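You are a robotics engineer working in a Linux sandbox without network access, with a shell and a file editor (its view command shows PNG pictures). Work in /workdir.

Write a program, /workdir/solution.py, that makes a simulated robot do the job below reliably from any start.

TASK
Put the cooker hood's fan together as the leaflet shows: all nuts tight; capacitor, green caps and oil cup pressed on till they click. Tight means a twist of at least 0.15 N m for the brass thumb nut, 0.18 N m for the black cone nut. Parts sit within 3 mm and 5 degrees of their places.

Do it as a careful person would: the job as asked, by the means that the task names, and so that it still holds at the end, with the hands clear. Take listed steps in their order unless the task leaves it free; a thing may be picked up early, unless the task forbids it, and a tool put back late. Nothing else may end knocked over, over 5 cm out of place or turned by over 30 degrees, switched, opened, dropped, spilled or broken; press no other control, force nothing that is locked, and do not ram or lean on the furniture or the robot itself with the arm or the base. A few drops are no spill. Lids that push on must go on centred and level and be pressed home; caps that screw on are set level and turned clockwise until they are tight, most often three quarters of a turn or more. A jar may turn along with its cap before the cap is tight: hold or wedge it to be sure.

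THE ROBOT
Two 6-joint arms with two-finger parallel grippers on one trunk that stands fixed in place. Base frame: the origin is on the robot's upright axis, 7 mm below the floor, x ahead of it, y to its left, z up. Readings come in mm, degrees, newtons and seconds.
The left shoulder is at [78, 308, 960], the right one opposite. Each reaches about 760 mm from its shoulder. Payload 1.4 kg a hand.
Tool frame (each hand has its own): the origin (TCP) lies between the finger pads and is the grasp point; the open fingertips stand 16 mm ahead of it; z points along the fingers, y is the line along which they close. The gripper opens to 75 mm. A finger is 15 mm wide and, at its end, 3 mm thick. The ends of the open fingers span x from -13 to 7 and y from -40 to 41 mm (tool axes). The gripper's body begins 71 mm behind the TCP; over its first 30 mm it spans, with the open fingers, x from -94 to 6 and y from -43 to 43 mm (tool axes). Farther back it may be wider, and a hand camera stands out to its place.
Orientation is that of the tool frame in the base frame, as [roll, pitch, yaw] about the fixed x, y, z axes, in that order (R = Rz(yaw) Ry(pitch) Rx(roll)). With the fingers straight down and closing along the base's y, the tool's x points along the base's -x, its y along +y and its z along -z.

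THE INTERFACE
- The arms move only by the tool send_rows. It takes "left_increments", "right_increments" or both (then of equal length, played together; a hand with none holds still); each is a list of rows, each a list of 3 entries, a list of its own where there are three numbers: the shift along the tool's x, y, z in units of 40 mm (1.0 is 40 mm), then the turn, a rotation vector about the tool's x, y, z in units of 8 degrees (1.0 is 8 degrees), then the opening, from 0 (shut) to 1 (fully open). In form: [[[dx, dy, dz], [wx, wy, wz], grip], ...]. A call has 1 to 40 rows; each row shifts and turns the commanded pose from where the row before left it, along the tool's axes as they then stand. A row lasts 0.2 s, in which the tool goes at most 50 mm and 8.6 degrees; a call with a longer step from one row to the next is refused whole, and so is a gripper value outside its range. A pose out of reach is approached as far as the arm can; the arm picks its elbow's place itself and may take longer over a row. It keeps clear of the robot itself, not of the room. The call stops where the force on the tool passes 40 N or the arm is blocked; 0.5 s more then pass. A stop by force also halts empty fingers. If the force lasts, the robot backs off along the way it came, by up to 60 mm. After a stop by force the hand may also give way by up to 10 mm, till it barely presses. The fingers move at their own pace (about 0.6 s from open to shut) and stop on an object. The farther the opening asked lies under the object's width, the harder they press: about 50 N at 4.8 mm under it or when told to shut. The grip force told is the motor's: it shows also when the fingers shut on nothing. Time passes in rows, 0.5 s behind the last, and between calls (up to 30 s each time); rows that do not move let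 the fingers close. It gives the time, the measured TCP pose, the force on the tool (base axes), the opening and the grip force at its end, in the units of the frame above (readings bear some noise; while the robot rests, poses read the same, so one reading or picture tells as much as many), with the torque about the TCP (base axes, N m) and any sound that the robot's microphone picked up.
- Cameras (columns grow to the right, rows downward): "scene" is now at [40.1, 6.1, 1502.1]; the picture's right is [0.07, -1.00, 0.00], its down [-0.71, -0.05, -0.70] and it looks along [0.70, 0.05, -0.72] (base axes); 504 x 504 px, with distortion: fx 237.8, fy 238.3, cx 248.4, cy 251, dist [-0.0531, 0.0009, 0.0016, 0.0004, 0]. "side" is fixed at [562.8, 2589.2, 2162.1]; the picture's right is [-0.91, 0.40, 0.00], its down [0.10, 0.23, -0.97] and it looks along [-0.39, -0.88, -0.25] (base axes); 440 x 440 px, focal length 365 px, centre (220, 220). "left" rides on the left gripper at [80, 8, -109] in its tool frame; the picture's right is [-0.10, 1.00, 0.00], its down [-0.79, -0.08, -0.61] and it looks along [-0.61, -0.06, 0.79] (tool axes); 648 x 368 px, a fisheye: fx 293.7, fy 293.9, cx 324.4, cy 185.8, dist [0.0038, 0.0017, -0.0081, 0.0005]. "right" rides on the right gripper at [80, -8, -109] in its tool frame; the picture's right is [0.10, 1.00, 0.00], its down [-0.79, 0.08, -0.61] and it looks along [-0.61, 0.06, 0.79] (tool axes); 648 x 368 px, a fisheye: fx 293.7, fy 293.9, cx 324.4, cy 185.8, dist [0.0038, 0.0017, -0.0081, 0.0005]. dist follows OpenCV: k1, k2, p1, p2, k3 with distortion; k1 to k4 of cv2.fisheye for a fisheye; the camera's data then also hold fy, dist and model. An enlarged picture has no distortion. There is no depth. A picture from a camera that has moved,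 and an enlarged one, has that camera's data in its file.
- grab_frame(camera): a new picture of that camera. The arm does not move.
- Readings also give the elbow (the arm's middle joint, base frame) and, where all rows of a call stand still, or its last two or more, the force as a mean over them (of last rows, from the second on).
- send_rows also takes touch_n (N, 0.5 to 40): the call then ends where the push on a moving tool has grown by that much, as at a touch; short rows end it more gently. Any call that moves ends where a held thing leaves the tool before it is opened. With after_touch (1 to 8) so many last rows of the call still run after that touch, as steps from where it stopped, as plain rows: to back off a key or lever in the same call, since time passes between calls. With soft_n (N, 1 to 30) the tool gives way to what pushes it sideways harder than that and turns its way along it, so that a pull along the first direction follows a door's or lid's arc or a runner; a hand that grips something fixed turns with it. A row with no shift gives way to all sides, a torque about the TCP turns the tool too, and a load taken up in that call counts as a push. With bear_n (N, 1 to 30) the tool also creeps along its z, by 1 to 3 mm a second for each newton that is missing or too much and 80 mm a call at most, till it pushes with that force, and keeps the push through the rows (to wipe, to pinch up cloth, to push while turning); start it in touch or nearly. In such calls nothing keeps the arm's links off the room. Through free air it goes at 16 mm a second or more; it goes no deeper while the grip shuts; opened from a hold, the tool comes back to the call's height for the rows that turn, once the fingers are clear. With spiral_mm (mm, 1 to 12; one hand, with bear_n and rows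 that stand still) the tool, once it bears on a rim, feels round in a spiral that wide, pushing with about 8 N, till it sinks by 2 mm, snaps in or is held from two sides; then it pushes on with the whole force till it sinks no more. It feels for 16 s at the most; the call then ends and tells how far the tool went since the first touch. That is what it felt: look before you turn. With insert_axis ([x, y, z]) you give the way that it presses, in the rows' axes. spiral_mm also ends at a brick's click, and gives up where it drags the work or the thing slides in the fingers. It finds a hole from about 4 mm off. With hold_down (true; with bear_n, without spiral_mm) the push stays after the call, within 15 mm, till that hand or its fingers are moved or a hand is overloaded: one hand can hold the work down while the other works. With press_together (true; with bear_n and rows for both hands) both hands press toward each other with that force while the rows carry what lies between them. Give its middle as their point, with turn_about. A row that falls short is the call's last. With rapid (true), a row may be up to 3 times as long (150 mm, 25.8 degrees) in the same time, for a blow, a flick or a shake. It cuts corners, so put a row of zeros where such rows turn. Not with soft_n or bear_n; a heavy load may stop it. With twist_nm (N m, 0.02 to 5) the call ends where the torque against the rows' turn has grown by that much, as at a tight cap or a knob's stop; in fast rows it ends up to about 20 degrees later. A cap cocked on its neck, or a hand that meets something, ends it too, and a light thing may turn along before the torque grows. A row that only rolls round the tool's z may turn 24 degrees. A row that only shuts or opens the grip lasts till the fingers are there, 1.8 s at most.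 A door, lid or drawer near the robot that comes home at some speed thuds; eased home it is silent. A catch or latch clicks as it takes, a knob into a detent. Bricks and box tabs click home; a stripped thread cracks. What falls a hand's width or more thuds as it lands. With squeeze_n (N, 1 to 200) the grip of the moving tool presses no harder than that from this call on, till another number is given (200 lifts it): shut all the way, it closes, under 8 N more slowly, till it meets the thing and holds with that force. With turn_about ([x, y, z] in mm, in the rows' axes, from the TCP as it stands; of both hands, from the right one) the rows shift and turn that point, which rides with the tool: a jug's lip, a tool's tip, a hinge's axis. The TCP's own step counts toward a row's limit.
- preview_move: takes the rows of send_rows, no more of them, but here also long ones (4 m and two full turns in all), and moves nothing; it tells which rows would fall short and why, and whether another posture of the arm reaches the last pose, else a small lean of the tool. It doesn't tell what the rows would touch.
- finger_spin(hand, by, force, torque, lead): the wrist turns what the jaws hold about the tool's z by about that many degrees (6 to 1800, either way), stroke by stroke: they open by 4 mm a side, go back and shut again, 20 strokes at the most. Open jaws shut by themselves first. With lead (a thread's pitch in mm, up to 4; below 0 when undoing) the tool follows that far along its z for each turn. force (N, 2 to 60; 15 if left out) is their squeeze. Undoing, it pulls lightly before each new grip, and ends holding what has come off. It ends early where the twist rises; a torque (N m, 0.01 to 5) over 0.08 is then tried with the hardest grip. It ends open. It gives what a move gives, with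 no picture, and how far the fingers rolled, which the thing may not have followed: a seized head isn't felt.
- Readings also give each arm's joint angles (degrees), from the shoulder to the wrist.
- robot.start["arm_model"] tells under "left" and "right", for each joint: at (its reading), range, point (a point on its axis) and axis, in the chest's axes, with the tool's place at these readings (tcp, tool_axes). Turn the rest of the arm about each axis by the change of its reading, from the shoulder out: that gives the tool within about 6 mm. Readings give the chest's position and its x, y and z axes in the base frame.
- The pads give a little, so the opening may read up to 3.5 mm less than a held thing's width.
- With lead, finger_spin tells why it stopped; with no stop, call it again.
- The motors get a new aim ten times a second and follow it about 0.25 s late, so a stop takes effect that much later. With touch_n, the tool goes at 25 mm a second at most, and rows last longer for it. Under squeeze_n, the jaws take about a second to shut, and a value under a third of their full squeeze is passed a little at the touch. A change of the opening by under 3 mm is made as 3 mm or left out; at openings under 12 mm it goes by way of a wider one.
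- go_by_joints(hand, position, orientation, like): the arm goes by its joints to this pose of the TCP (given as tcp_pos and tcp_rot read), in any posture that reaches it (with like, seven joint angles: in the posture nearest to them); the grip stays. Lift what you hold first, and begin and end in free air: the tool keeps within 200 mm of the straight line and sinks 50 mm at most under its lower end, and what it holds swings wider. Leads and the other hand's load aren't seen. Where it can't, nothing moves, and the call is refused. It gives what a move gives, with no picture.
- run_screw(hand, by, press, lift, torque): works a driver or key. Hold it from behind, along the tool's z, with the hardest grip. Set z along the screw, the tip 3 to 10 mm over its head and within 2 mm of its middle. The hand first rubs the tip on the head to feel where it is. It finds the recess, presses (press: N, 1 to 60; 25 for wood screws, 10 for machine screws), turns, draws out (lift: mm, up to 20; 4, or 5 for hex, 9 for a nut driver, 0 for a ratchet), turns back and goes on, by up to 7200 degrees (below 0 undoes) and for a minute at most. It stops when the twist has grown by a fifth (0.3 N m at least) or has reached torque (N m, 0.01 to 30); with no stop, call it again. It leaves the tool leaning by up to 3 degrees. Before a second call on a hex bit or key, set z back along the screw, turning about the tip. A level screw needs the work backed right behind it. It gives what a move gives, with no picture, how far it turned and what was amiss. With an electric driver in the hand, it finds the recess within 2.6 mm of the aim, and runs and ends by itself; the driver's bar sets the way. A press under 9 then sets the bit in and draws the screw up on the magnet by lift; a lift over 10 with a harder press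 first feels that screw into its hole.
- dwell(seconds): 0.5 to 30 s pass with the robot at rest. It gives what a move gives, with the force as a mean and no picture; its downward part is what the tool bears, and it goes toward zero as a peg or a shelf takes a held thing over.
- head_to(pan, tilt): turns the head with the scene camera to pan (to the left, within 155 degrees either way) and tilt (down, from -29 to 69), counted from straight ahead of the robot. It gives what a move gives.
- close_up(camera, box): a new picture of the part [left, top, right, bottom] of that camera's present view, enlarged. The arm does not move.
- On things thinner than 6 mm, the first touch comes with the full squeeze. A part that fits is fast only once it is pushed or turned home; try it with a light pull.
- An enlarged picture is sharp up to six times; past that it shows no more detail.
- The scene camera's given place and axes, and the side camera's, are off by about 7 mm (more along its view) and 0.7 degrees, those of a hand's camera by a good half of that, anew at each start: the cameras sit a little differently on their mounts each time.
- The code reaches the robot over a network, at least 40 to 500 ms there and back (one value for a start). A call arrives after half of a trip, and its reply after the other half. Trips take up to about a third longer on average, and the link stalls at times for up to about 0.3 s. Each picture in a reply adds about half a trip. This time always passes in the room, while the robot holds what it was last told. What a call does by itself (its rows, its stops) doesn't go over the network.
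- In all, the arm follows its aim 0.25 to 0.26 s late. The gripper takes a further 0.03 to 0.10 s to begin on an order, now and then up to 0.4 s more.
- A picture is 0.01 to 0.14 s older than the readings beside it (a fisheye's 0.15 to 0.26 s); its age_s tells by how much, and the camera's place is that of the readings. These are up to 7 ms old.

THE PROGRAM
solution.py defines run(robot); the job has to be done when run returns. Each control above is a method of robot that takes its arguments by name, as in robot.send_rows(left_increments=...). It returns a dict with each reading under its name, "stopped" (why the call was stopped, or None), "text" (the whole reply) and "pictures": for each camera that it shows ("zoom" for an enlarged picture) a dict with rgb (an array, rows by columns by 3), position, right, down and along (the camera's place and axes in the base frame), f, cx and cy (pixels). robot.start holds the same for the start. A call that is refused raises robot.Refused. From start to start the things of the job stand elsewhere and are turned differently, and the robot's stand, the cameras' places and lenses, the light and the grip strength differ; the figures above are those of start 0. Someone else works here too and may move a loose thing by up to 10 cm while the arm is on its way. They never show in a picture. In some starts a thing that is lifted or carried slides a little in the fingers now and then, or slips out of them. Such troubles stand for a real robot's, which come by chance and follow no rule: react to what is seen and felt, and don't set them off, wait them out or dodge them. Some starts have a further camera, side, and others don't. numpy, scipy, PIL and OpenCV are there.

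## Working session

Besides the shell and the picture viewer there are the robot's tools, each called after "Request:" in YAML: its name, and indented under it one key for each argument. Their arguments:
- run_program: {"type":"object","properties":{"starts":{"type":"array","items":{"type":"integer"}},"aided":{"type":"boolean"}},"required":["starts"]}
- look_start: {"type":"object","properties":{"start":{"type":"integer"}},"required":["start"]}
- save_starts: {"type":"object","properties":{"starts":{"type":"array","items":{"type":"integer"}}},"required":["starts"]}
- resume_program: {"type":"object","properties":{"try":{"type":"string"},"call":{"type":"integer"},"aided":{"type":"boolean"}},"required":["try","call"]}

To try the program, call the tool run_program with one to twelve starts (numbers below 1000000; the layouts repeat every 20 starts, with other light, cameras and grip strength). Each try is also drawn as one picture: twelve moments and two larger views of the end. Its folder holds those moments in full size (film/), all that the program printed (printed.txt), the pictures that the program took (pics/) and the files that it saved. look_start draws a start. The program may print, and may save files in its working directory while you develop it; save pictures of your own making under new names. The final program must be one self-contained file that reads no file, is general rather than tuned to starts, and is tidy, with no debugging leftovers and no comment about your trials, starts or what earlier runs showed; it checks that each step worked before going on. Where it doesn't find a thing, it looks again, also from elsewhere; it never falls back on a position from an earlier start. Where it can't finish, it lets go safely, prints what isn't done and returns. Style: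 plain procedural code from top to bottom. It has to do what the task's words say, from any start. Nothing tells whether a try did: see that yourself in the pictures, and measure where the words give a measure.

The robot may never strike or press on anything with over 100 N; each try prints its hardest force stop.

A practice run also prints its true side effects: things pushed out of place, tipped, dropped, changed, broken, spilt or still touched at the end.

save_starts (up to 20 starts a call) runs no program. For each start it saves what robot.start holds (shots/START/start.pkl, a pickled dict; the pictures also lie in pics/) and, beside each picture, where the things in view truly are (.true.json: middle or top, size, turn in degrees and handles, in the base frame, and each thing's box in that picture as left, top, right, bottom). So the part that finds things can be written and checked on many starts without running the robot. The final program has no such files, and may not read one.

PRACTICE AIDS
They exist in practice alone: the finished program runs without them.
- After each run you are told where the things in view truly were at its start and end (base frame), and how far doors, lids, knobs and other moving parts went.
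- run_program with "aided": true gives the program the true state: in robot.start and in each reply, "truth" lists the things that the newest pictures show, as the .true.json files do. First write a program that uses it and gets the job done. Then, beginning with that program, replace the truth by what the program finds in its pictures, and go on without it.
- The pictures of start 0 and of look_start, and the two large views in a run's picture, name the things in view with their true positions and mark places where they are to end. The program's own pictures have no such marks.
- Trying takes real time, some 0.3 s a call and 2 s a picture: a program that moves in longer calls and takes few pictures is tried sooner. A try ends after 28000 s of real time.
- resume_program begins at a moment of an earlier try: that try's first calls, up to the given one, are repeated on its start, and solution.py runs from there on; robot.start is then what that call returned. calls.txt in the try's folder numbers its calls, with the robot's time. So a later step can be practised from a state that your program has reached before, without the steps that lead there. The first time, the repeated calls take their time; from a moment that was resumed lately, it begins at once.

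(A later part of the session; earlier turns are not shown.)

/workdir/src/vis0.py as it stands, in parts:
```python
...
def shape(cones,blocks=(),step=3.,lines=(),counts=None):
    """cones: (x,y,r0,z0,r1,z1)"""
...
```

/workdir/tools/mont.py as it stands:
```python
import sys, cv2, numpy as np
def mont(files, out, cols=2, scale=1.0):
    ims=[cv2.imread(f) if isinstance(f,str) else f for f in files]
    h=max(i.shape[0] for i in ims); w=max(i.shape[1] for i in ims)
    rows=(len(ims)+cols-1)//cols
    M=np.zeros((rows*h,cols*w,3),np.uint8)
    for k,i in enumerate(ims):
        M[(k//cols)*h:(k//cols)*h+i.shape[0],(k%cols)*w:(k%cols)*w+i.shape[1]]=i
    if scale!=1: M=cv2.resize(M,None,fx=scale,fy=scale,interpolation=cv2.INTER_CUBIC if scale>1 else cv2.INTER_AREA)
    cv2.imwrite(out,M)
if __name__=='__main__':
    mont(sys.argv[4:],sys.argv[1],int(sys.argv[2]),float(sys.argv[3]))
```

```bash
cd /workdir; grep -v -E " (sight (left|right)|candidate|assembly|load) " runs/025_start9/log.txt | cut -c1-200 | awk 'NR>5' | head -150
```

```text
 187   99 STATE stock cpu 20.92
 187   99 PULL right 45 54 10 [-87.56 -26.24   0.  ]
 224  113 find plate 46 0.76
 224  113 pulled [-72.22 -22.06   0.42  -0.02   0.06   4.49]
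 224  113 PULL left 330 0 10 [-27.96 -19.34   0.  ]
 247  124 find plate 48 0.7
 247  124 pulled [-20.21  -4.53  -0.44   0.01  -0.12   7.29]
 247  124 STATE plate cpu 24.79
 247  124 ==== STEP 0 capacitor
 255  127 label [-0.6  -3.41] 0.19
 255  127 inspect capacitor right 49 0.89 90.67 [ 1.95  1.58 -1.13]
 255  127 PLAN capacitor None {'left': np.float64(10.096296138779474), 'right': np.float64(8.975989680114468)} 25.59
 255  127 PICK right capacitor (90, -48, 0) [ 543.66 -231.65  752.58]
 259  129 sight part 50 0.93 [-1.26 -0.37  2.32 -1.1   1.35 -0.29]
 264  133 sight part 51 0.93 [-0.2   0.74  0.43  0.24 -0.24  0.06]
 267  136 at grasp [-0.32  0.2  -0.53 -0.74 -0.39  0.02]
 268  137 closed capacitor 31.1 32
 271  139 SET DOWN right [ 474.52 -270.22  748.95] 13.0
 287  148 inspect capacitor right 54 0.86 0.67 [ 4.83  5.01 -2.93]
 287  148 PLAN capacitor (np.float64(11.16457457549536), 'right', (0, 12, 0), 180) {'left': np.float64(10.096296138779474), 'right': np.float64(8.975989680114468)} 26.99
 287  148 PICK right capacitor (0, 12, 0) [ 480.22 -269.92  744.49]
 290  150 sight part 55 0.92 [-0.49 -0.27  0.16 -0.4   0.15 -0.47]
 296  155 sight part 56 0.9 [-0.04 -1.06  0.56  0.09  0.08 -0.1 ]
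 299  157 at grasp [ 0.44 -0.25  0.09  0.51  0.05 -0.31]
 300  158 closed capacitor 17.0 18
 308  163 misfit [ -3.31  -0.4  -14.55   1.78   1.01   0.35]
 310  166 misfit [ 1.51  0.83 -4.92  0.61 -0.03  0.33]
 310  167 misfit [ 1.57  0.62 -4.64  0.62  0.01  0.38]
 312  169 misfit [-0.51 -0.82 -0.48  0.51  0.6  -0.01]
 314  171 misfit [-2.6  -1.28 -2.78  0.48  1.06  0.08]
 315  173 misfit [-2.1  -1.52 -3.68  0.43  0.77  0.22]
 317  175 misfit [-1.51 -1.48 -3.46  0.59  0.74  0.1 ]
 318  177 misfit [-1.57 -1.4  -3.46  0.52  0.73  0.2 ]
 320  179 misfit [-1.34 -1.12 -3.58  0.74  0.76  0.21]
 320  179 lined up 6 0.08 3.58
 322  181 misfit [ 0.4   2.17  2.47  1.48 -0.22  0.28]
 322  181 LANDED capacitor 0 [ 0.4   2.17  2.47  1.48 -0.22  0.28] [-3.3 -2.9  4.9]
 324  183 misfit [-0.83 -0.05 -2.72  1.3   0.03  0.23]
 326  186 misfit [ 0.41 -0.52 -4.43  0.09  0.07  0.26]
 326  187 misfit [ 0.47 -0.62 -4.26  0.2   0.15  0.14]
 329  189 misfit [-2.26 -1.73 -4.52  0.04  0.84  0.04]
 330  191 misfit [-2.15 -1.92 -4.24  0.12  0.92  0.09]
 332  193 misfit [-1.92 -2.31 -3.39  0.13  0.87  0.03]
 333  195 misfit [-1.59 -1.35 -3.37  0.39  0.79  0.02]
 334  197 misfit [-1.17 -1.04 -3.28  0.44  0.64  0.06]
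 334  197 lined up 5 0.04 3.28
 337  199 misfit [ 0.64  2.57  2.88  1.23 -0.24  0.11]
 337  199 LANDED capacitor 1 [ 0.64  2.57  2.88  1.23 -0.24  0.11] [-2.9 -2.7  4.1]
 339  201 misfit [-0.5   0.24 -3.66  1.19  0.04  0.14]
 339  202 misfit [-0.44  0.16 -3.57  1.07  0.08  0.03]
 341  204 misfit [-2.29 -1.53 -3.54  0.77  0.56  0.2 ]
 342  206 misfit [-2.19 -1.66 -3.64  0.8   0.55  0.13]
 344  208 misfit [-1.84 -1.29 -3.74  0.93  0.48  0.05]
 345  210 misfit [-1.26 -0.73 -3.75  1.07  0.35  0.07]
 345  210 lined up 4 0.22 3.75
 348  212 misfit [ 0.86  1.11  1.85  1.8  -0.39  0.04]
 348  212 LANDED capacitor 2 [ 0.86  1.11  1.85  1.8  -0.39  0.04] [-2.3 -1.7  3.5]
 350  214 misfit [-0.8  -0.11 -2.94  1.7  -0.18  0.08]
 352  217 misfit [ 0.51  1.34 -5.45 -0.13  0.03 -0.01]
 352  218 misfit [ 0.53  1.29 -5.42 -0.03  0.08 -0.08]
 354  220 misfit [-3.61 -3.49 -4.45 -0.92  0.82 -0.01]
 356  222 misfit [-2.02 -1.21 -5.12 -0.46  0.6   0.1 ]
 357  224 misfit [-0.9  -0.6  -1.68 -0.18  0.35  0.15]
 357  224 lined up 3 0.28 1.68
 360  226 misfit [ 0.13 -0.2   1.45  0.23 -0.    0.21]
 360  226 LANDED capacitor 3 [ 0.13 -0.2   1.45  0.23 -0.    0.21] [-2.9 -2.4  5. ]
 362  228 misfit [-1.22 -0.78 -2.89  0.26  0.1   0.25]
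 362  229 misfit [-1.15 -0.97 -2.61  0.26  0.1   0.26]
 364  231 misfit [-1.06 -1.16 -2.52  0.22  0.09 -0.01]
 366  233 misfit [-0.38 -0.63 -2.4   0.39 -0.06 -0.07]
 366  233 lined up 2 0.09 2.4
 368  235 misfit [ 1.12  0.57  1.71  1.   -0.63 -0.07]
 368  235 LANDED capacitor 4 [ 1.12  0.57  1.71  1.   -0.63 -0.07] [-2.8 -1.9  4.5]
 370  237 misfit [-0.52 -0.41 -3.73  0.88 -0.58 -0.09]
 370  238 misfit [-0.44 -0.6  -3.46  0.87 -0.49 -0.09]
 372  240 misfit [-2.47 -1.47 -3.58  0.8   0.06  0.01]
 374  242 misfit [-1.61 -0.36 -3.64  1.03 -0.08  0.07]
 375  244 misfit [-2.73 -1.42 -3.41  0.89  0.24  0.09]
 377  246 misfit [-1.51 -0.34 -3.4   1.14 -0.07  0.16]
 378  248 misfit [-2.59 -1.25 -3.37  1.09  0.23  0.04]
 379  250 misfit [-2.55 -1.33 -3.24  1.16  0.22 -0.01]
 381  252 misfit [-2.64 -1.18 -3.51  1.24  0.21  0.04]
 382  254 misfit [-2.44 -1.08 -3.46  1.34  0.23  0.05]
 384  256 misfit [-2.41 -1.09 -3.42  1.36  0.25  0.05]
 385  258 misfit [-2.3  -0.94 -3.43  1.47  0.24  0.03]
 385  258 lined up 10 0.51 3.43
 388  260 misfit [-0.25  0.41  1.97  1.96 -0.49  0.03]
 388  260 LANDED capacitor 5 [-0.25  0.41  1.97  1.96 -0.49  0.03] [-0.8 -1.2  3.3]
 390  262 misfit [-1.34 -0.04 -3.22  1.86 -0.29 -0.12]
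 392  265 misfit [ 1.62  1.7  -6.45 -0.33 -0.4  -0.1 ]
 392  266 misfit [ 1.55  1.8  -6.67 -0.27 -0.44 -0.06]
 395  268 misfit [-1.17 -0.85 -0.58 -0.68 -0.08 -0.11]
 396  270 misfit [-1.03 -1.68 -2.78 -0.84 -0.08 -0.04]
 396  270 lined up 2 0.19 2.78
 399  272 misfit [-0.02 -0.83  0.09 -0.32 -0.46 -0.08]
 399  272 LANDED capacitor 6 [-0.02 -0.83  0.09 -0.32 -0.46 -0.08] [-2.3 -1.2  5.3]
 401  274 misfit [-0.2  -0.8  -1.99 -0.4  -0.49 -0.04]
 401  275 misfit [-0.4  -0.22 -2.44 -0.35 -0.55 -0.11]
 403  277 misfit [-0.67  0.27 -2.6  -0.11 -0.54 -0.09]
 404  279 misfit [-0.56  0.58 -3.09 -0.05 -0.56  0.09]
 406  281 misfit [-0.6   0.55 -3.11 -0.03 -0.5   0.01]
 407  283 misfit [-1.86 -0.3  -3.5  -0.26 -0.23  0.12]
 409  285 misfit [-1.46 -0.65 -3.64 -0.27 -0.26  0.15]
 410  287 misfit [-1.38 -0.75 -3.67 -0.31 -0.29  0.15]
 412  289 misfit [-1.33 -0.81 -3.51 -0.14 -0.23  0.13]
 413  291 misfit [-0.45 -0.19 -3.25 -0.01 -0.47  0.05]
 413  291 lined up 8 0.24 3.25
 416  293 misfit [-0.46 -0.12  0.56  0.2  -0.72  0.38]
 416  293 LANDED capacitor 7 [-0.46 -0.12  0.56  0.2  -0.72  0.38] [-1.8 -1.9  4.6]
 418  294 SET DOWN right [ 473.76 -273.97  746.93] 0.0
 430  301 inspect capacitor right 132 0.92 0.5 [-0.22  1.27 -2.71]
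 430  301 PLAN capacitor (np.float64(10.620060058022968), 'right', (0, 12, 0), 180) {'left': np.float64(10.088103004712407), 'right': np.float64(8.995576361005417)} 34.7
 430  301 PICK right capacitor (0, 12, 0) [ 469.48 -275.06  744.13]
 433  303 sight part 133 0.92 [ 0.2  -0.9   0.41 -0.01 -0.06 -0.24]
 439  308 sight part 134 0.9 [-0.02 -0.38  0.59  0.07  0.01  0.09]
 439  308 at grasp [-0.2   0.37  0.46  0.7  -0.06  0.28]
 441  309 closed capacitor 17.2 18
 448  314 misfit [ -1.21  -0.68 -17.37   0.35  -0.16   0.53]
 450  317 misfit [ 1.1   1.15 -4.65  0.49 -0.16 -0.14]
 450  318 misfit [ 1.08  1.23 -4.79  0.51 -0.2  -0.17]
 452  320 misfit [-0.99 -0.86 -3.51  0.08  0.3   0.09]
 454  322 misfit [-1.39 -1.18 -3.56  0.07  0.48  0.18]
 454  322 lined up 2 0.1 3.56
 457  324 misfit [ 0.92 -2.75  3.17 -0.39 -0.25  0.12]
 457  324 LANDED capacitor 0 [ 0.92 -2.75  3.17 -0.39 -0.25  0.12] [-2.1 -1.   4.5]
 459  326 misfit [ 0.15 -1.61 -3.32  0.3  -0.11  0.13]
 459  327 misfit [ 0.14 -1.43 -3.55  0.33 -0.14  0.15]
 461  329 misfit [-1.44 -1.07 -3.16  0.45  0.42  0.23]
 462  331 misfit [-1.34 -1.15 -3.27  0.59  0.41  0.24]
 462  331 lined up 2 0.18 3.27
 465  333 misfit [ 0.27 -1.15  1.95  0.79 -0.32  0.34]
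 465  333 LANDED capacitor 1 [ 0.27 -1.15  1.95  0.79 -0.32  0.34] [-2.8 -1.9  4.5]
 467  335 misfit [-1.14 -2.06 -2.99  0.72 -0.2   0.37]
 467  336 misfit [-0.97 -2.36 -2.52  0.78 -0.12  0.43]
 469  338 misfit [-0.8  -0.44 -2.39  1.27  0.01 -0.08]
 469  338 lined up 1 0.12 2.39
 471  340 misfit [ 0.08 -0.05  0.08  1.62 -0.24 -0.14]
 471  340 LANDED capacitor 2 [ 0.08 -0.05  0.08  1.62 -0.24 -0.14] [-1.4 -1.5  5.5]
 474  342 misfit [-3.27 -2.63 -5.12  1.37  0.01 -0.3 ]
 476  345 misfit [-1.34 -1.67 -4.87 -0.24 -0.1   0.21]
 476  346 misfit [-1.35 -1.6  -4.99 -0.18 -0.07  0.26]
 478  348 misfit [-0.51 -0.44  0.05  0.37 -0.23  0.12]
 479  350 misfit [-0.59 -0.38 -1.68  0.33 -0.09  0.06]
 481  352 misfit [-0.79 -0.54 -1.73  0.3  -0.04  0.12]
 482  354 misfit [-1.76 -1.33 -1.85  0.22  0.22  0.13]
 483  356 misfit [-1.46 -1.22 -1.8   0.23  0.14  0.16]
 485  358 misfit [-1.38 -1.16 -1.8   0.25  0.1   0.18]
 486  360 misfit [-1.43 -1.17 -1.79  0.36  0.12  0.18]
 488  362 misfit [-1.39 -1.21 -1.69  0.44  0.17  0.1 ]
 489  364 misfit [-1.45 -1.12 -1.86  0.53  0.21  0.08]
```

View /workdir/runs/025_start9/film.png

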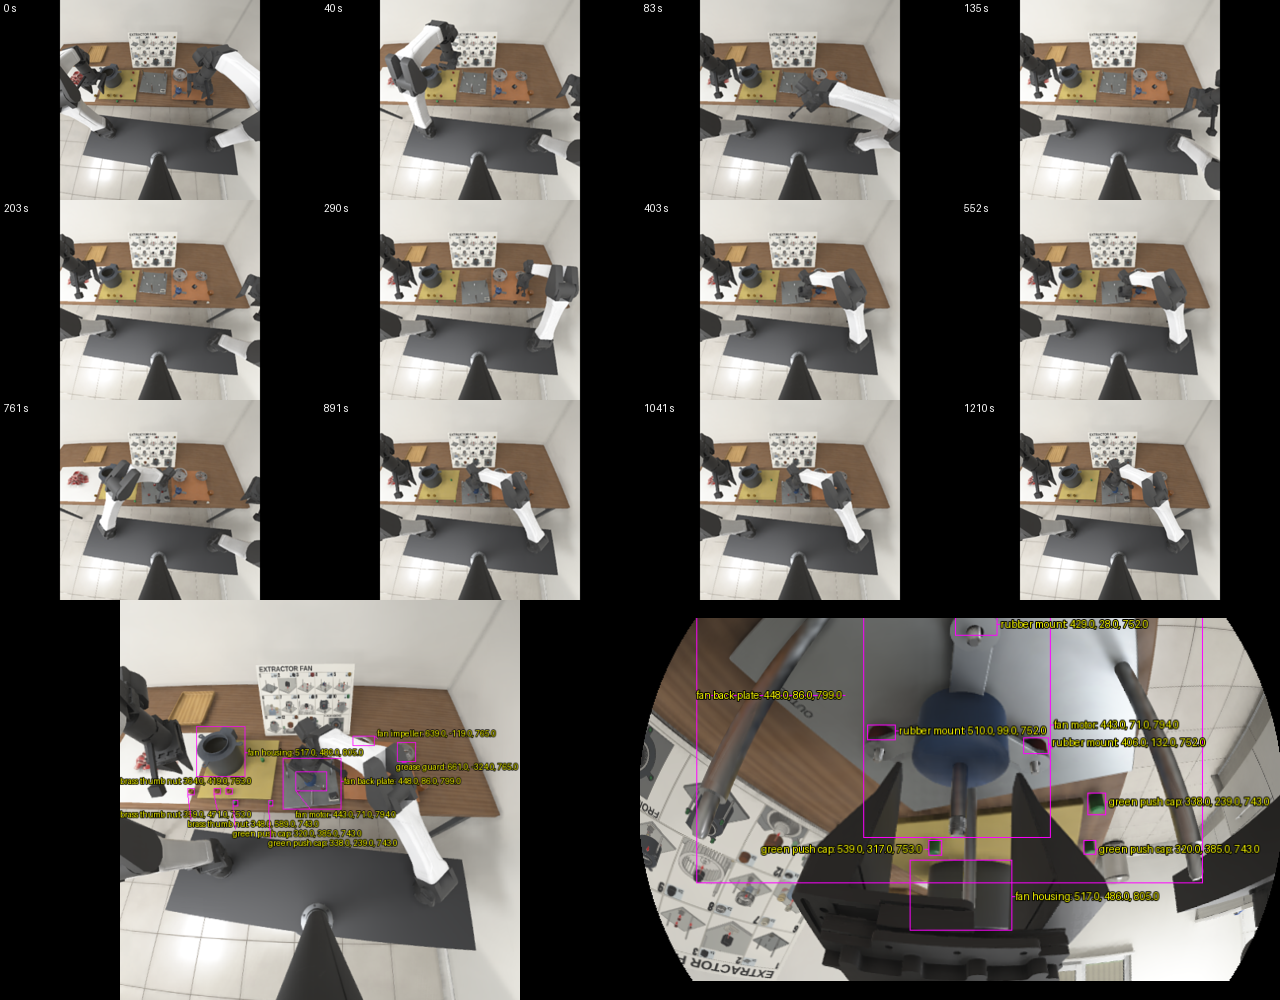

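```bash
cd /workdir; cat > tools/lg.sh <<'EOF'
# lg.sh RUN [from_call] : condensed log
grep -v -E " (sight (left|right|part)|candidate|assembly|load|misfit|at grasp|spot plate|calibrated|table) " /workdir/runs/$1/log.txt | awk -v f=${2:-0} -v t=${3:-99999} '($2+0>=f && $2+0<=t) || $1+0==0' | sed -E 's/np\.float64\(([0-9]+)\.[0-9]*\)/\1/g; s/ +/ /g; s/\[ /[/g' | grep -v '^ \[' | cut -c1-170
EOF
sh tools/lg.sh 025_start9 364 | grep -v "lined up"; ls -l --time-style=full-iso runs/025_start9/view{001,044,100,200,300,400,500}.pkl | cut -c 30-
```

```text
 492 366 LANDED capacitor 3 [-0.36 -0.61 0.19 0.85 -0.18 0.03] [-2.6 -1.8 5.8]
 506 383 LANDED capacitor 4 [0.42 -1.27 2.42 1.07 -0.53 0.11] [-1.3 -1.5 4.7]
 527 410 LANDED capacitor 5 [-1.42 -1.2 -1.67 1.76 -0.84 0.03] [-2.3 -2.3 6.9]
 544 432 LANDED capacitor 6 [0.38 -0.82 1.8 -0.24 0.6 0.05] [-3. -2. 5.1]
 556 445 LANDED capacitor 7 [1.14 1.49 1.79 0.94 -0.13 -0.07] [-2.6 -2.4 5.9]
 558 446 SET DOWN right [473.76 -273.97 746.93] 0.0
 572 454 inspect capacitor right 210 0.88 0.65 [0.69 -0.41 -2.67]
 572 454 PLAN capacitor (10, 'right', (180, 12, 0), 0) {'left': 10, 'right': 8} 42.37
 572 454 PICK right capacitor (180, 12, 0) [470.19 -273.4 744.4 ]
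 585 464 closed capacitor 17.2 18
 610 491 LANDED capacitor 0 [0.23 1.8 2.54 1.5 0.38 0.53] [-3.3 -1.9 5.4]
 613 493 bear 8 [-0.3 0.9 11.4] [377.76 -19.82 786.18] 17.0
 615 494 bear 14 [-1.2 0.4 18.6] [377.85 -20.58 785.32] 17.0
 616 495 bear 20 [-1.4 -0.7 25.6] [377.38 -20.72 784.33] 17.0
 618 496 bear 26 [-0.7 0.8 28.9] [373.78 -23.23 778.81] 17.0
 619 497 bear 31 [-2.9 0.4 34.8] [373.82 -23.66 777.64] 17.0
 625 502 SEAT capacitor 229 0.71 [90.87 -85.13 13.5 ] 3.16
 625 502 STATE 0 cpu 44.27
 625 502 ==== STEP 1 rubber mount
 634 505 inspect rubber mount left 230 0.95 0.14 [0.58 -0.27 -0.15]
 634 505 PLAN rubber mount (2, 'left', (15, 12, 0), 45) {'left': 0, 'right': 12} 45.53
 634 505 PICK left rubber mount (15, 12, 0) [356.67 368.83 746.15]
 645 512 closed rubber mount 18.2 20
 661 527 LANDED rubber mount 0 [0.87 -0.43 2.97 -0.55 0.09 0. ] [-2.3 1.5 1.6]
 665 529 bear 5 [0.6 -1. 5.9] [498.31 107.46 765.43] 18.9
 670 534 SEAT rubber mount 243 0.89 [0.95 63.15 10.57] 0.06
 670 534 STATE 1 cpu 47.07
 670 534 ==== STEP 2 rubber mount
 674 536 inspect rubber mount left 244 0.95 0.21 [0.72 1.18 0.55]
 674 536 PLAN rubber mount (1, 'left', (0, 12, 0), 60) {'left': 0, 'right': 6} 48.38
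 674 536 PICK left rubber mount (0, 12, 0) [470.93 280.94 746.44]
 690 547 closed rubber mount 18.6 20
 718 580 LANDED rubber mount 0 [-0.78 0.55 -0.58 0.15 0.05 0. ] [-1.5 1.6 3.8]
 725 588 LANDED rubber mount 1 [1.13 -0.59 3.11 -0. -0.56 -0. ] [-1.6 1.8 3. ]
 730 590 bear 5 [0.2 -0.1 5.1] [396.23 137.31 766.27] 19.3
 734 595 SEAT rubber mount 271 0.9 [-53.99 -31.28 11.08] 0.08
 734 595 STATE 2 cpu 51.24
 734 595 ==== STEP 3 rubber mount
 740 597 inspect rubber mount left 272 0.95 0.2 [-0.38 0.03 -0.62]
 740 597 PLAN rubber mount (13, 'left', (0, 24, 0), 75) {'left': 1, 'right': 0} 52.77
 740 597 PICK left rubber mount (0, 24, 0) [615.88 327.5 745.9 ]
 754 607 closed rubber mount 17.7 20
 776 629 LANDED rubber mount 0 [1.75 -1. 6.9 -0.52 -0.54 -0. ] [-2. 1.3 0.4]
 780 631 bear 5 [1.6 -0.4 6.1] [418.33 33.33 765.51] 18.6
 784 636 SEAT rubber mount 289 0.88 [53.19 -31.29 10.25] 0.19
 784 636 STATE 3 cpu 54.61
 784 636 ==== STEP 4 motor
 794 639 inspect motor right 290 0.69 0.15 [0.44 0.93 0.76]
 794 639 PLAN motor (13, 'right', (0, 24, 0), 120) {'left': 0, 'right': 6} 56.97
 794 639 PICK right motor (0, 24, 0) [462.92 -105.05 746.31]
 808 649 closed motor 51.3 52
 854 690 LANDED motor 0 [11.75 8.48 3.92 2.89 -3.22 -0.31] [-3.9 -4.2 2.5]
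 893 728 LANDED motor 1 [10.85 9.18 3.89 2.85 -3.1 -0.26] [-4.3 -4.4 2.6]
 933 766 LANDED motor 2 [10.15 10.11 4.03 2.91 -2.85 -0.25] [-2. -3.1 3.9]
 973 804 LANDED motor 3 [9.92 10.29 3.69 2.59 -2.62 -0.22] [-4. -4.2 2.9]
1012 842 LANDED motor 4 [9.76 10.45 3.61 2.54 -2.54 -0.17] [-5.4 -5.2 2.8]
1052 880 LANDED motor 5 [9.43 10.7 3.5 2.46 -2.43 -0.09] [-4.1 -3.4 3.3]
1092 918 LANDED motor 6 [9.24 10.8 3.5 2.48 -2.42 0.01] [-2.8 -2.6 2.1]
1132 956 LANDED motor 7 [9.12 10.88 3.63 2.54 -2.49 0.01] [-2. -2.8 1.8]
1134 957 SET DOWN right [489.97 -196.6 746.93] 0.0
1150 966 inspect motor right 456 0.7 0.26 [-1.17 -1.51 -2.11]
1150 966 PLAN motor (11, 'right', (30, 24, 0), 120) {'left': 0, 'right': 6} 81.55
1150 966 PICK right motor (30, 24, 0) [474.46 -198. 746.16]
1168 979 closed motor 51.3 52
1202 1013 LANDED motor 0 [0.62 0.7 12.93 0.23 0.15 -0.07] [-1.5 -1.3 -2.2]
1204 1014 bear 5 [1. -0.3 6.4] [438.78 86.7 786.93] 51.3
1209 1019 SEAT motor 479 0.66 [0.38 -0.87 22.72] 0.29
1209 1019 STATE 4 cpu 85.9
34 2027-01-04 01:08:19.830980382 +0000 runs/025_start9/view001.pkl
07 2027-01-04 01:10:32.327253884 +0000 runs/025_start9/view044.pkl
48 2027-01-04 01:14:02.519575456 +0000 runs/025_start9/view100.pkl
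89 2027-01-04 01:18:18.821244909 +0000 runs/025_start9/view200.pkl
12 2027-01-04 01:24:08.530407085 +0000 runs/025_start9/view300.pkl
73 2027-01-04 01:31:11.019109853 +0000 runs/025_start9/view400.pklls: cannot access 'runs/025_start9/view500.pkl': No such file or directory
```

```bash
cd /workdir; sh tools/lg.sh 025_start6 0 | grep -v "lined up" | cut -c1-100| head -50;  sh tools/lg.sh 025_start6 1640 | tail -3; sed -n 175,182p runs/025_start9/calls.txt | cut -c1-300
```

```text
 174 99 STATE stock cpu 18.4
 174 99 PULL left 330 0 10 [-115.92 -31.01 0. ]
 203 110 find plate 46 0.72
 203 110 pulled [-92.43 -11.01 3.19 1.45 -0.01 14.14]
 203 110 STATE plate cpu 19.83
 203 110 ==== STEP 0 capacitor
 211 113 label [0.26 4.26] 0.19
 211 113 inspect capacitor right 47 0.83 89.42 [0.97 -0.64 2.94]
 211 113 PLAN capacitor (72, 'right', (270, 48, 0), -180) {'left': 9, 'right': 8} 20.88
 211 113 PICK right capacitor (270, 60, 0) [419.84 -263.84 752.28]
 228 125 closed capacitor 31.7 32
 231 127 SET DOWN right [461.23 -246.44 746.29] 0.0
 248 135 inspect capacitor right 52 0.82 0.13 [-1.04 2.88 -7.21]
 248 135 PLAN capacitor (8, 'right', (270, 12, 0), -180) {'left': 9, 'right': 8} 22.79
 248 135 PICK right capacitor (270, 12, 0) [456.19 -247.28 742.33]
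 261 145 closed capacitor 31.0 32
 282 169 LANDED capacitor 0 [1.23 0.84 1.11 -0.29 -1.49 0.02] [-2.1 -1.4 3.5]
 296 187 LANDED capacitor 1 [-0.46 0.14 0.66 0.31 -1.13 0. ] [-1.4 -1.9 4. ]
 307 201 LANDED capacitor 2 [1.6 0.93 1.26 -0.8 -0.98 -0.17] [-2.1 -1.2 3.7]
 320 219 LANDED capacitor 3 [-0.38 -0.4 0.39 0.1 -0.87 0.15] [-0.4 -1.9 4.2]
 332 233 LANDED capacitor 4 [0.61 0.34 -0.02 -0.11 -0.72 0.17] [-2.6 -2.9 3.9]
 340 244 LANDED capacitor 5 [-0.82 0.51 0.12 0.43 -0.67 0.11] [-1.4 -2.8 4. ]
 348 253 LANDED capacitor 6 [1.36 -0.87 0.85 0.46 -1.27 -0.01] [-2.3 -2.8 5.2]
 359 267 LANDED capacitor 7 [0.35 0.65 -0.01 0.19 -0.85 -0.14] [-2.3 -2.5 6.1]
 361 268 SET DOWN right [488.76 -446.11 736.29] 0.0
 374 275 inspect capacitor right 125 0.87 0.74 [-2.01 -1.83 -1.89]
 374 275 PLAN capacitor (8, 'right', (270, 12, 0), -180) {'left': 9, 'right': 8} 30.11
 374 275 PICK right capacitor (270, 12, 0) [490.9 -450.09 734.39]
 384 283 closed capacitor 31.0 32
 402 302 LANDED capacitor 0 [0.65 0.26 0.03 0.69 -0.18 0.02] [-1.9 -2.8 6. ]
 408 309 LANDED capacitor 1 [-0.25 -0.15 0.1 0.95 -0.67 -0.02] [-2.5 -2.6 5.9]
 414 316 LANDED capacitor 2 [-0.32 0.18 0.44 1.36 -1.05 -0.04] [-2.6 -2.8 5.8]
 432 340 LANDED capacitor 3 [0.27 0.09 0.08 0.88 -0.68 -0.2 ] [-1.6 -1.9 5.1]
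 440 349 LANDED capacitor 4 [1.13 0.43 -0.13 1.39 -1.25 0.04] [-1.7 -1.6 4.1]
 452 365 LANDED capacitor 5 [-0.79 0.27 0.14 0.64 0.03 0.02] [-1. -1.1 4.5]
 459 374 LANDED capacitor 6 [-0.08 -0.97 0.48 0.75 -0.56 -0.06] [-2. -2.9 4.3]
 468 385 LANDED capacitor 7 [0.99 1.31 0.5 1.84 -1.46 0.27] [-3.3 -3.1 3.1]
 470 386 SET DOWN right [488.76 -446.11 736.29] 0.0
 485 395 inspect capacitor right 186 0.9 0.4 [-0.71 -0.3 -3.02]
 485 395 PLAN capacitor (8, 'right', (270, 12, 0), -180) {'left': 9, 'right': 8} 36.74
 485 395 PICK right capacitor (270, 12, 0) [490.78 -447.96 733.69]
 493 401 closed capacitor 31.4 32
 511 420 LANDED capacitor 0 [-0.23 -0.55 0.14 1.15 -0.11 0.1 ] [-1.3 -2.1 5.1]
 521 432 LANDED capacitor 1 [1.83 0.27 0.84 0.49 -1.08 0.42] [-2.8 -2.8 5.3]
 528 441 LANDED capacitor 2 [6.5 6.06 -4.39 4.39 -4.81 1.37] [-2.2 -2.8 4.8]
 545 463 LANDED capacitor 3 [-0.04 -0.16 0.05 0.33 -0.25 0.08] [-1.8 -1.6 5.1]
 554 474 LANDED capacitor 4 [1.19 0.47 -0.03 1.08 -1.18 0.1 ] [-2.3 -1.9 4.9]
 575 502 LANDED capacitor 5 [-0.5 0.39 0.7 0.25 0.21 0.09] [-2. -2.2 5.2]
 583 511 LANDED capacitor 6 [1.17 -0.55 0.5 0.68 -0.78 -0.01] [-2.8 -3.2 5.6]
 592 522 LANDED capacitor 7 [0.09 0.59 0.44 1.1 -1.04 -0.19] [-1.5 -2.2 6.2]
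 raise RuntimeError('a %s could not be put on' % kind)
RuntimeError: a capacitor could not be put on

175 316.8 s close_up
176 318.1 s send_rows
177 318.3 s close_up
178 319.6 s send_rows
179 319.7 s close_up
180 322.2 s send_rows
181 322.4 s close_up
182 324.4 s send_rows
```

```bash
cd /workdir; grep -n -B3 -E "LANDED capacitor|lined up" runs/025_start9/log.txt | grep -E "assembly" | awk '{print $5}' | tr '\n' ' '; cd runs/025_start9; python3 ../../tools/mont.py /tmp/a.jpg 3 0.8 v068.jpg v069.jpg v070.jpg v226.jpg v227.jpg v229.jpg
```

```text
68 69 78 79 85 86 93 94 98 99 111 112 118 119 129 130 142 143 147 148 151 152 165 166 174 175 188 189 200 201 207 208 226 227 240 263 268 286 313 333 353 373 0.77 0.78 0.78 0.77 0.78 
```

View /tmp/a.jpg

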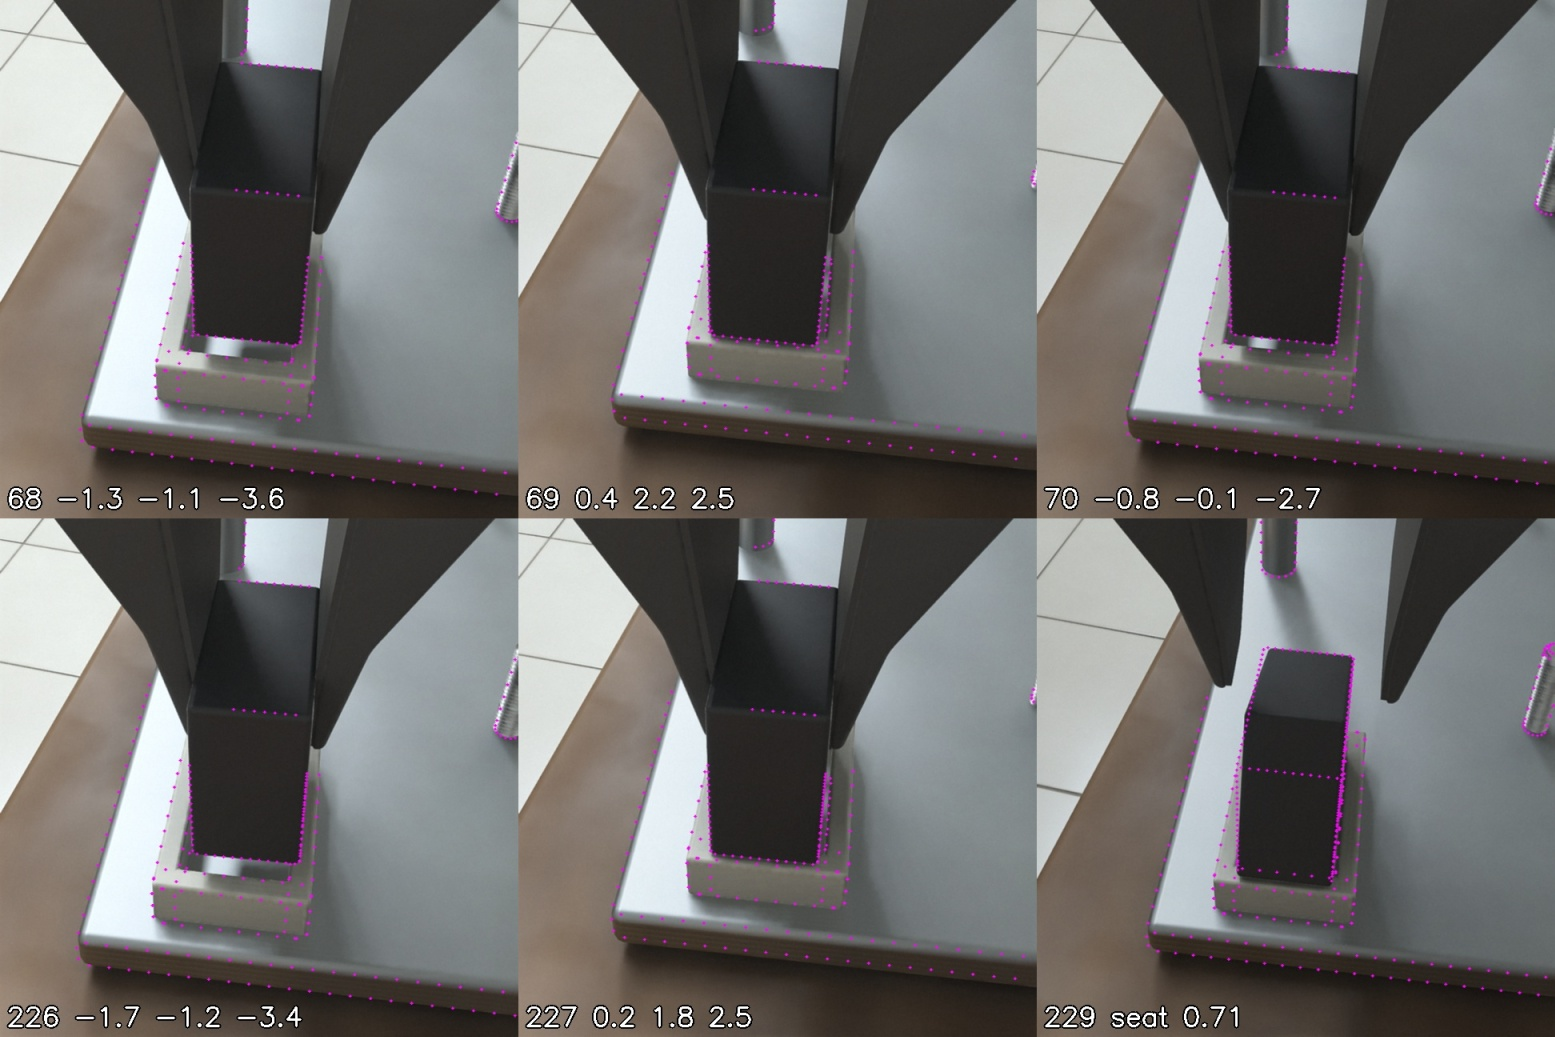

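```bash
cd /workdir; awk '$2>=649 && $2<=672' runs/025_start9/log.txt | sed -E 's/ +/ /g' | cut -c1-100; cd runs/025_start9; python3 ../../tools/mont.py /tmp/a.jpg 3 0.7 v294.jpg v295.jpg v299.jpg v300.jpg v302.jpg v305.jpg
```

```text
 808 649 closed motor 51.3 52
 808 650 load 293 0.66 [ 0.33 0.33 -0.15 0.46 0.25 -0.01]
 816 653 assembly 294 0.83 [ 1.63 -2.13 1.43 0.09 -0.17 -0.75]
 816 654 load 295 0.61 [-0.23 0. -0.05 0.04 -0.31 0.02]
 816 654 assembly 295 0.83 [-0.02 -0.01 0.03 0.01 0.01 -0.01]
 816 654 misfit [10.42 8.36 0.49 2.31 -2.15 -0.71]
 819 656 assembly 296 0.82 [-0.49 0.47 1.02 0.19 -0.18 0.07]
 819 657 load 297 0.61 [-0.02 -0.03 -0.03 0.03 -0.06 0.01]
 819 657 assembly 297 0.83 [ 0.01 -0.01 0.02 -0.01 0. 0. ]
 819 657 misfit [10.54 7.76 0.37 2.2 -2.18 -0.23]
 821 659 assembly 298 0.82 [ 0.01 0.01 0.96 0.16 -0.18 -0.02]
 821 660 load 299 0.6 [ 0.01 -0. -0.01 -0. 0.01 -0. ]
 821 660 assembly 299 0.83 [-0.02 -0.01 0.01 -0.01 0. 0. ]
 821 660 misfit [10.55 7.77 0.39 2.18 -2.19 -0.24]
 821 661 load 300 0.6 [-0.02 0.02 -0.01 -0.02 -0.04 0. ]
 821 661 assembly 300 0.83 [ 0. -0. -0. -0. 0. 0.]
 821 661 misfit [10.55 7.75 0.37 2.14 -2.17 -0.24]
 824 663 load 301 0.61 [ 0.04 0.01 0.01 -0.01 0.06 0.01]
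 824 663 assembly 301 0.83 [ 0.34 -0.17 0.01 0. -0.01 -0.02]
 824 663 misfit [10.56 7.77 0.4 2.15 -2.22 -0.21]
 826 665 load 302 0.6 [-0.03 -0.02 -0.02 0.01 -0.06 -0. ]
 826 665 assembly 302 0.83 [ 0.05 -0.03 -0. 0.01 -0. -0.01]
 826 665 misfit [10.54 7.77 0.37 2.12 -2.17 -0.23]
 828 667 load 303 0.6 [ 0.04 0.02 -0. -0.03 0.07 -0. ]
 828 667 assembly 303 0.82 [-0.36 0.32 -0.01 0. 0. 0.02]
 828 667 misfit [10.58 7.77 0.37 2.16 -2.23 -0.26]
 830 669 load 304 0.6 [-0.01 -0. 0.04 0.01 -0. 0.01]
 830 669 assembly 304 0.83 [ 0.49 -0.43 0.02 0. -0.01 -0.02]
 830 669 misfit [10.55 7.78 0.41 2.15 -2.23 -0.21]
 832 671 load 305 0.6 [-0.02 0. 0.01 -0.01 -0.02 -0. ]
 832 671 assembly 305 0.84 [-0.07 0.1 -0.11 0. 0.01 0. ]
 832 671 misfit [10.54 7.73 0.44 2.15 -2.22 -0.22]
```

View /tmp/a.jpg

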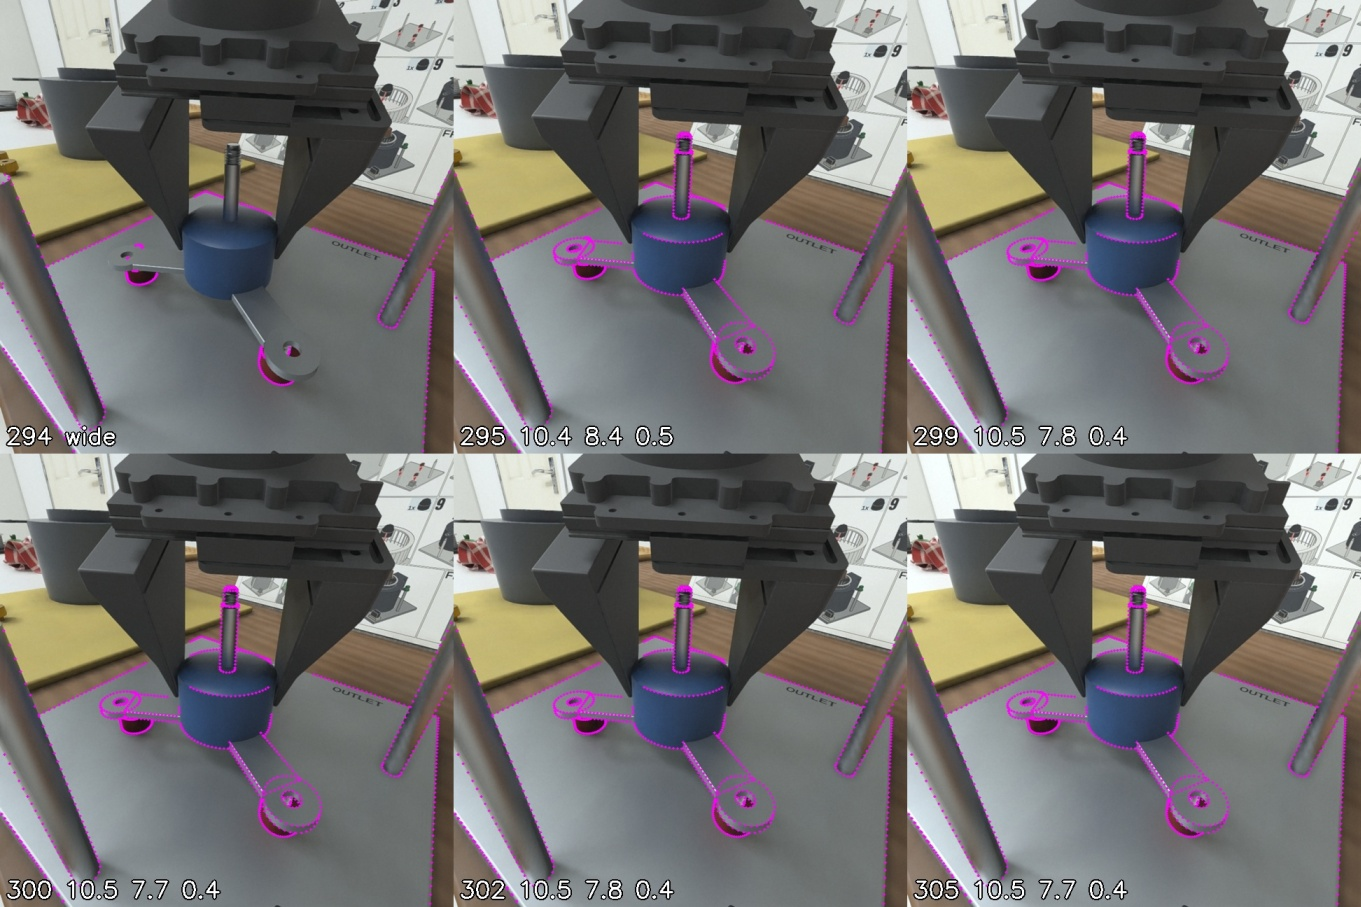

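```bash
cd /workdir/runs/025_start6; ls film | head -20 | tr '\n' ' '; python3 - <<'EOF'
import cv2,glob
f=sorted(glob.glob('film/*'))
im=cv2.imread(f[11]);print(im.shape);h,w=im.shape[:2]
cv2.imwrite('/tmp/b.jpg',cv2.resize(im[int(h*.22):int(h*.62),int(w*.3):int(w*.7)],(648,648),interpolation=cv2.INTER_CUBIC))
EOF
python3 ../../tools/mont.py /tmp/a.jpg 3 0.7 v045.jpg v046.jpg /tmp/b.jpg
```

```text
00_0s.png 01_55s.png 02_102s.png 03_166s.png 04_282s.png 05_391s.png 06_604s.png 07_784s.png 08_969s.png 09_1193s.png 10_1393s.png 11_1630s.png (400, 640, 3)
```

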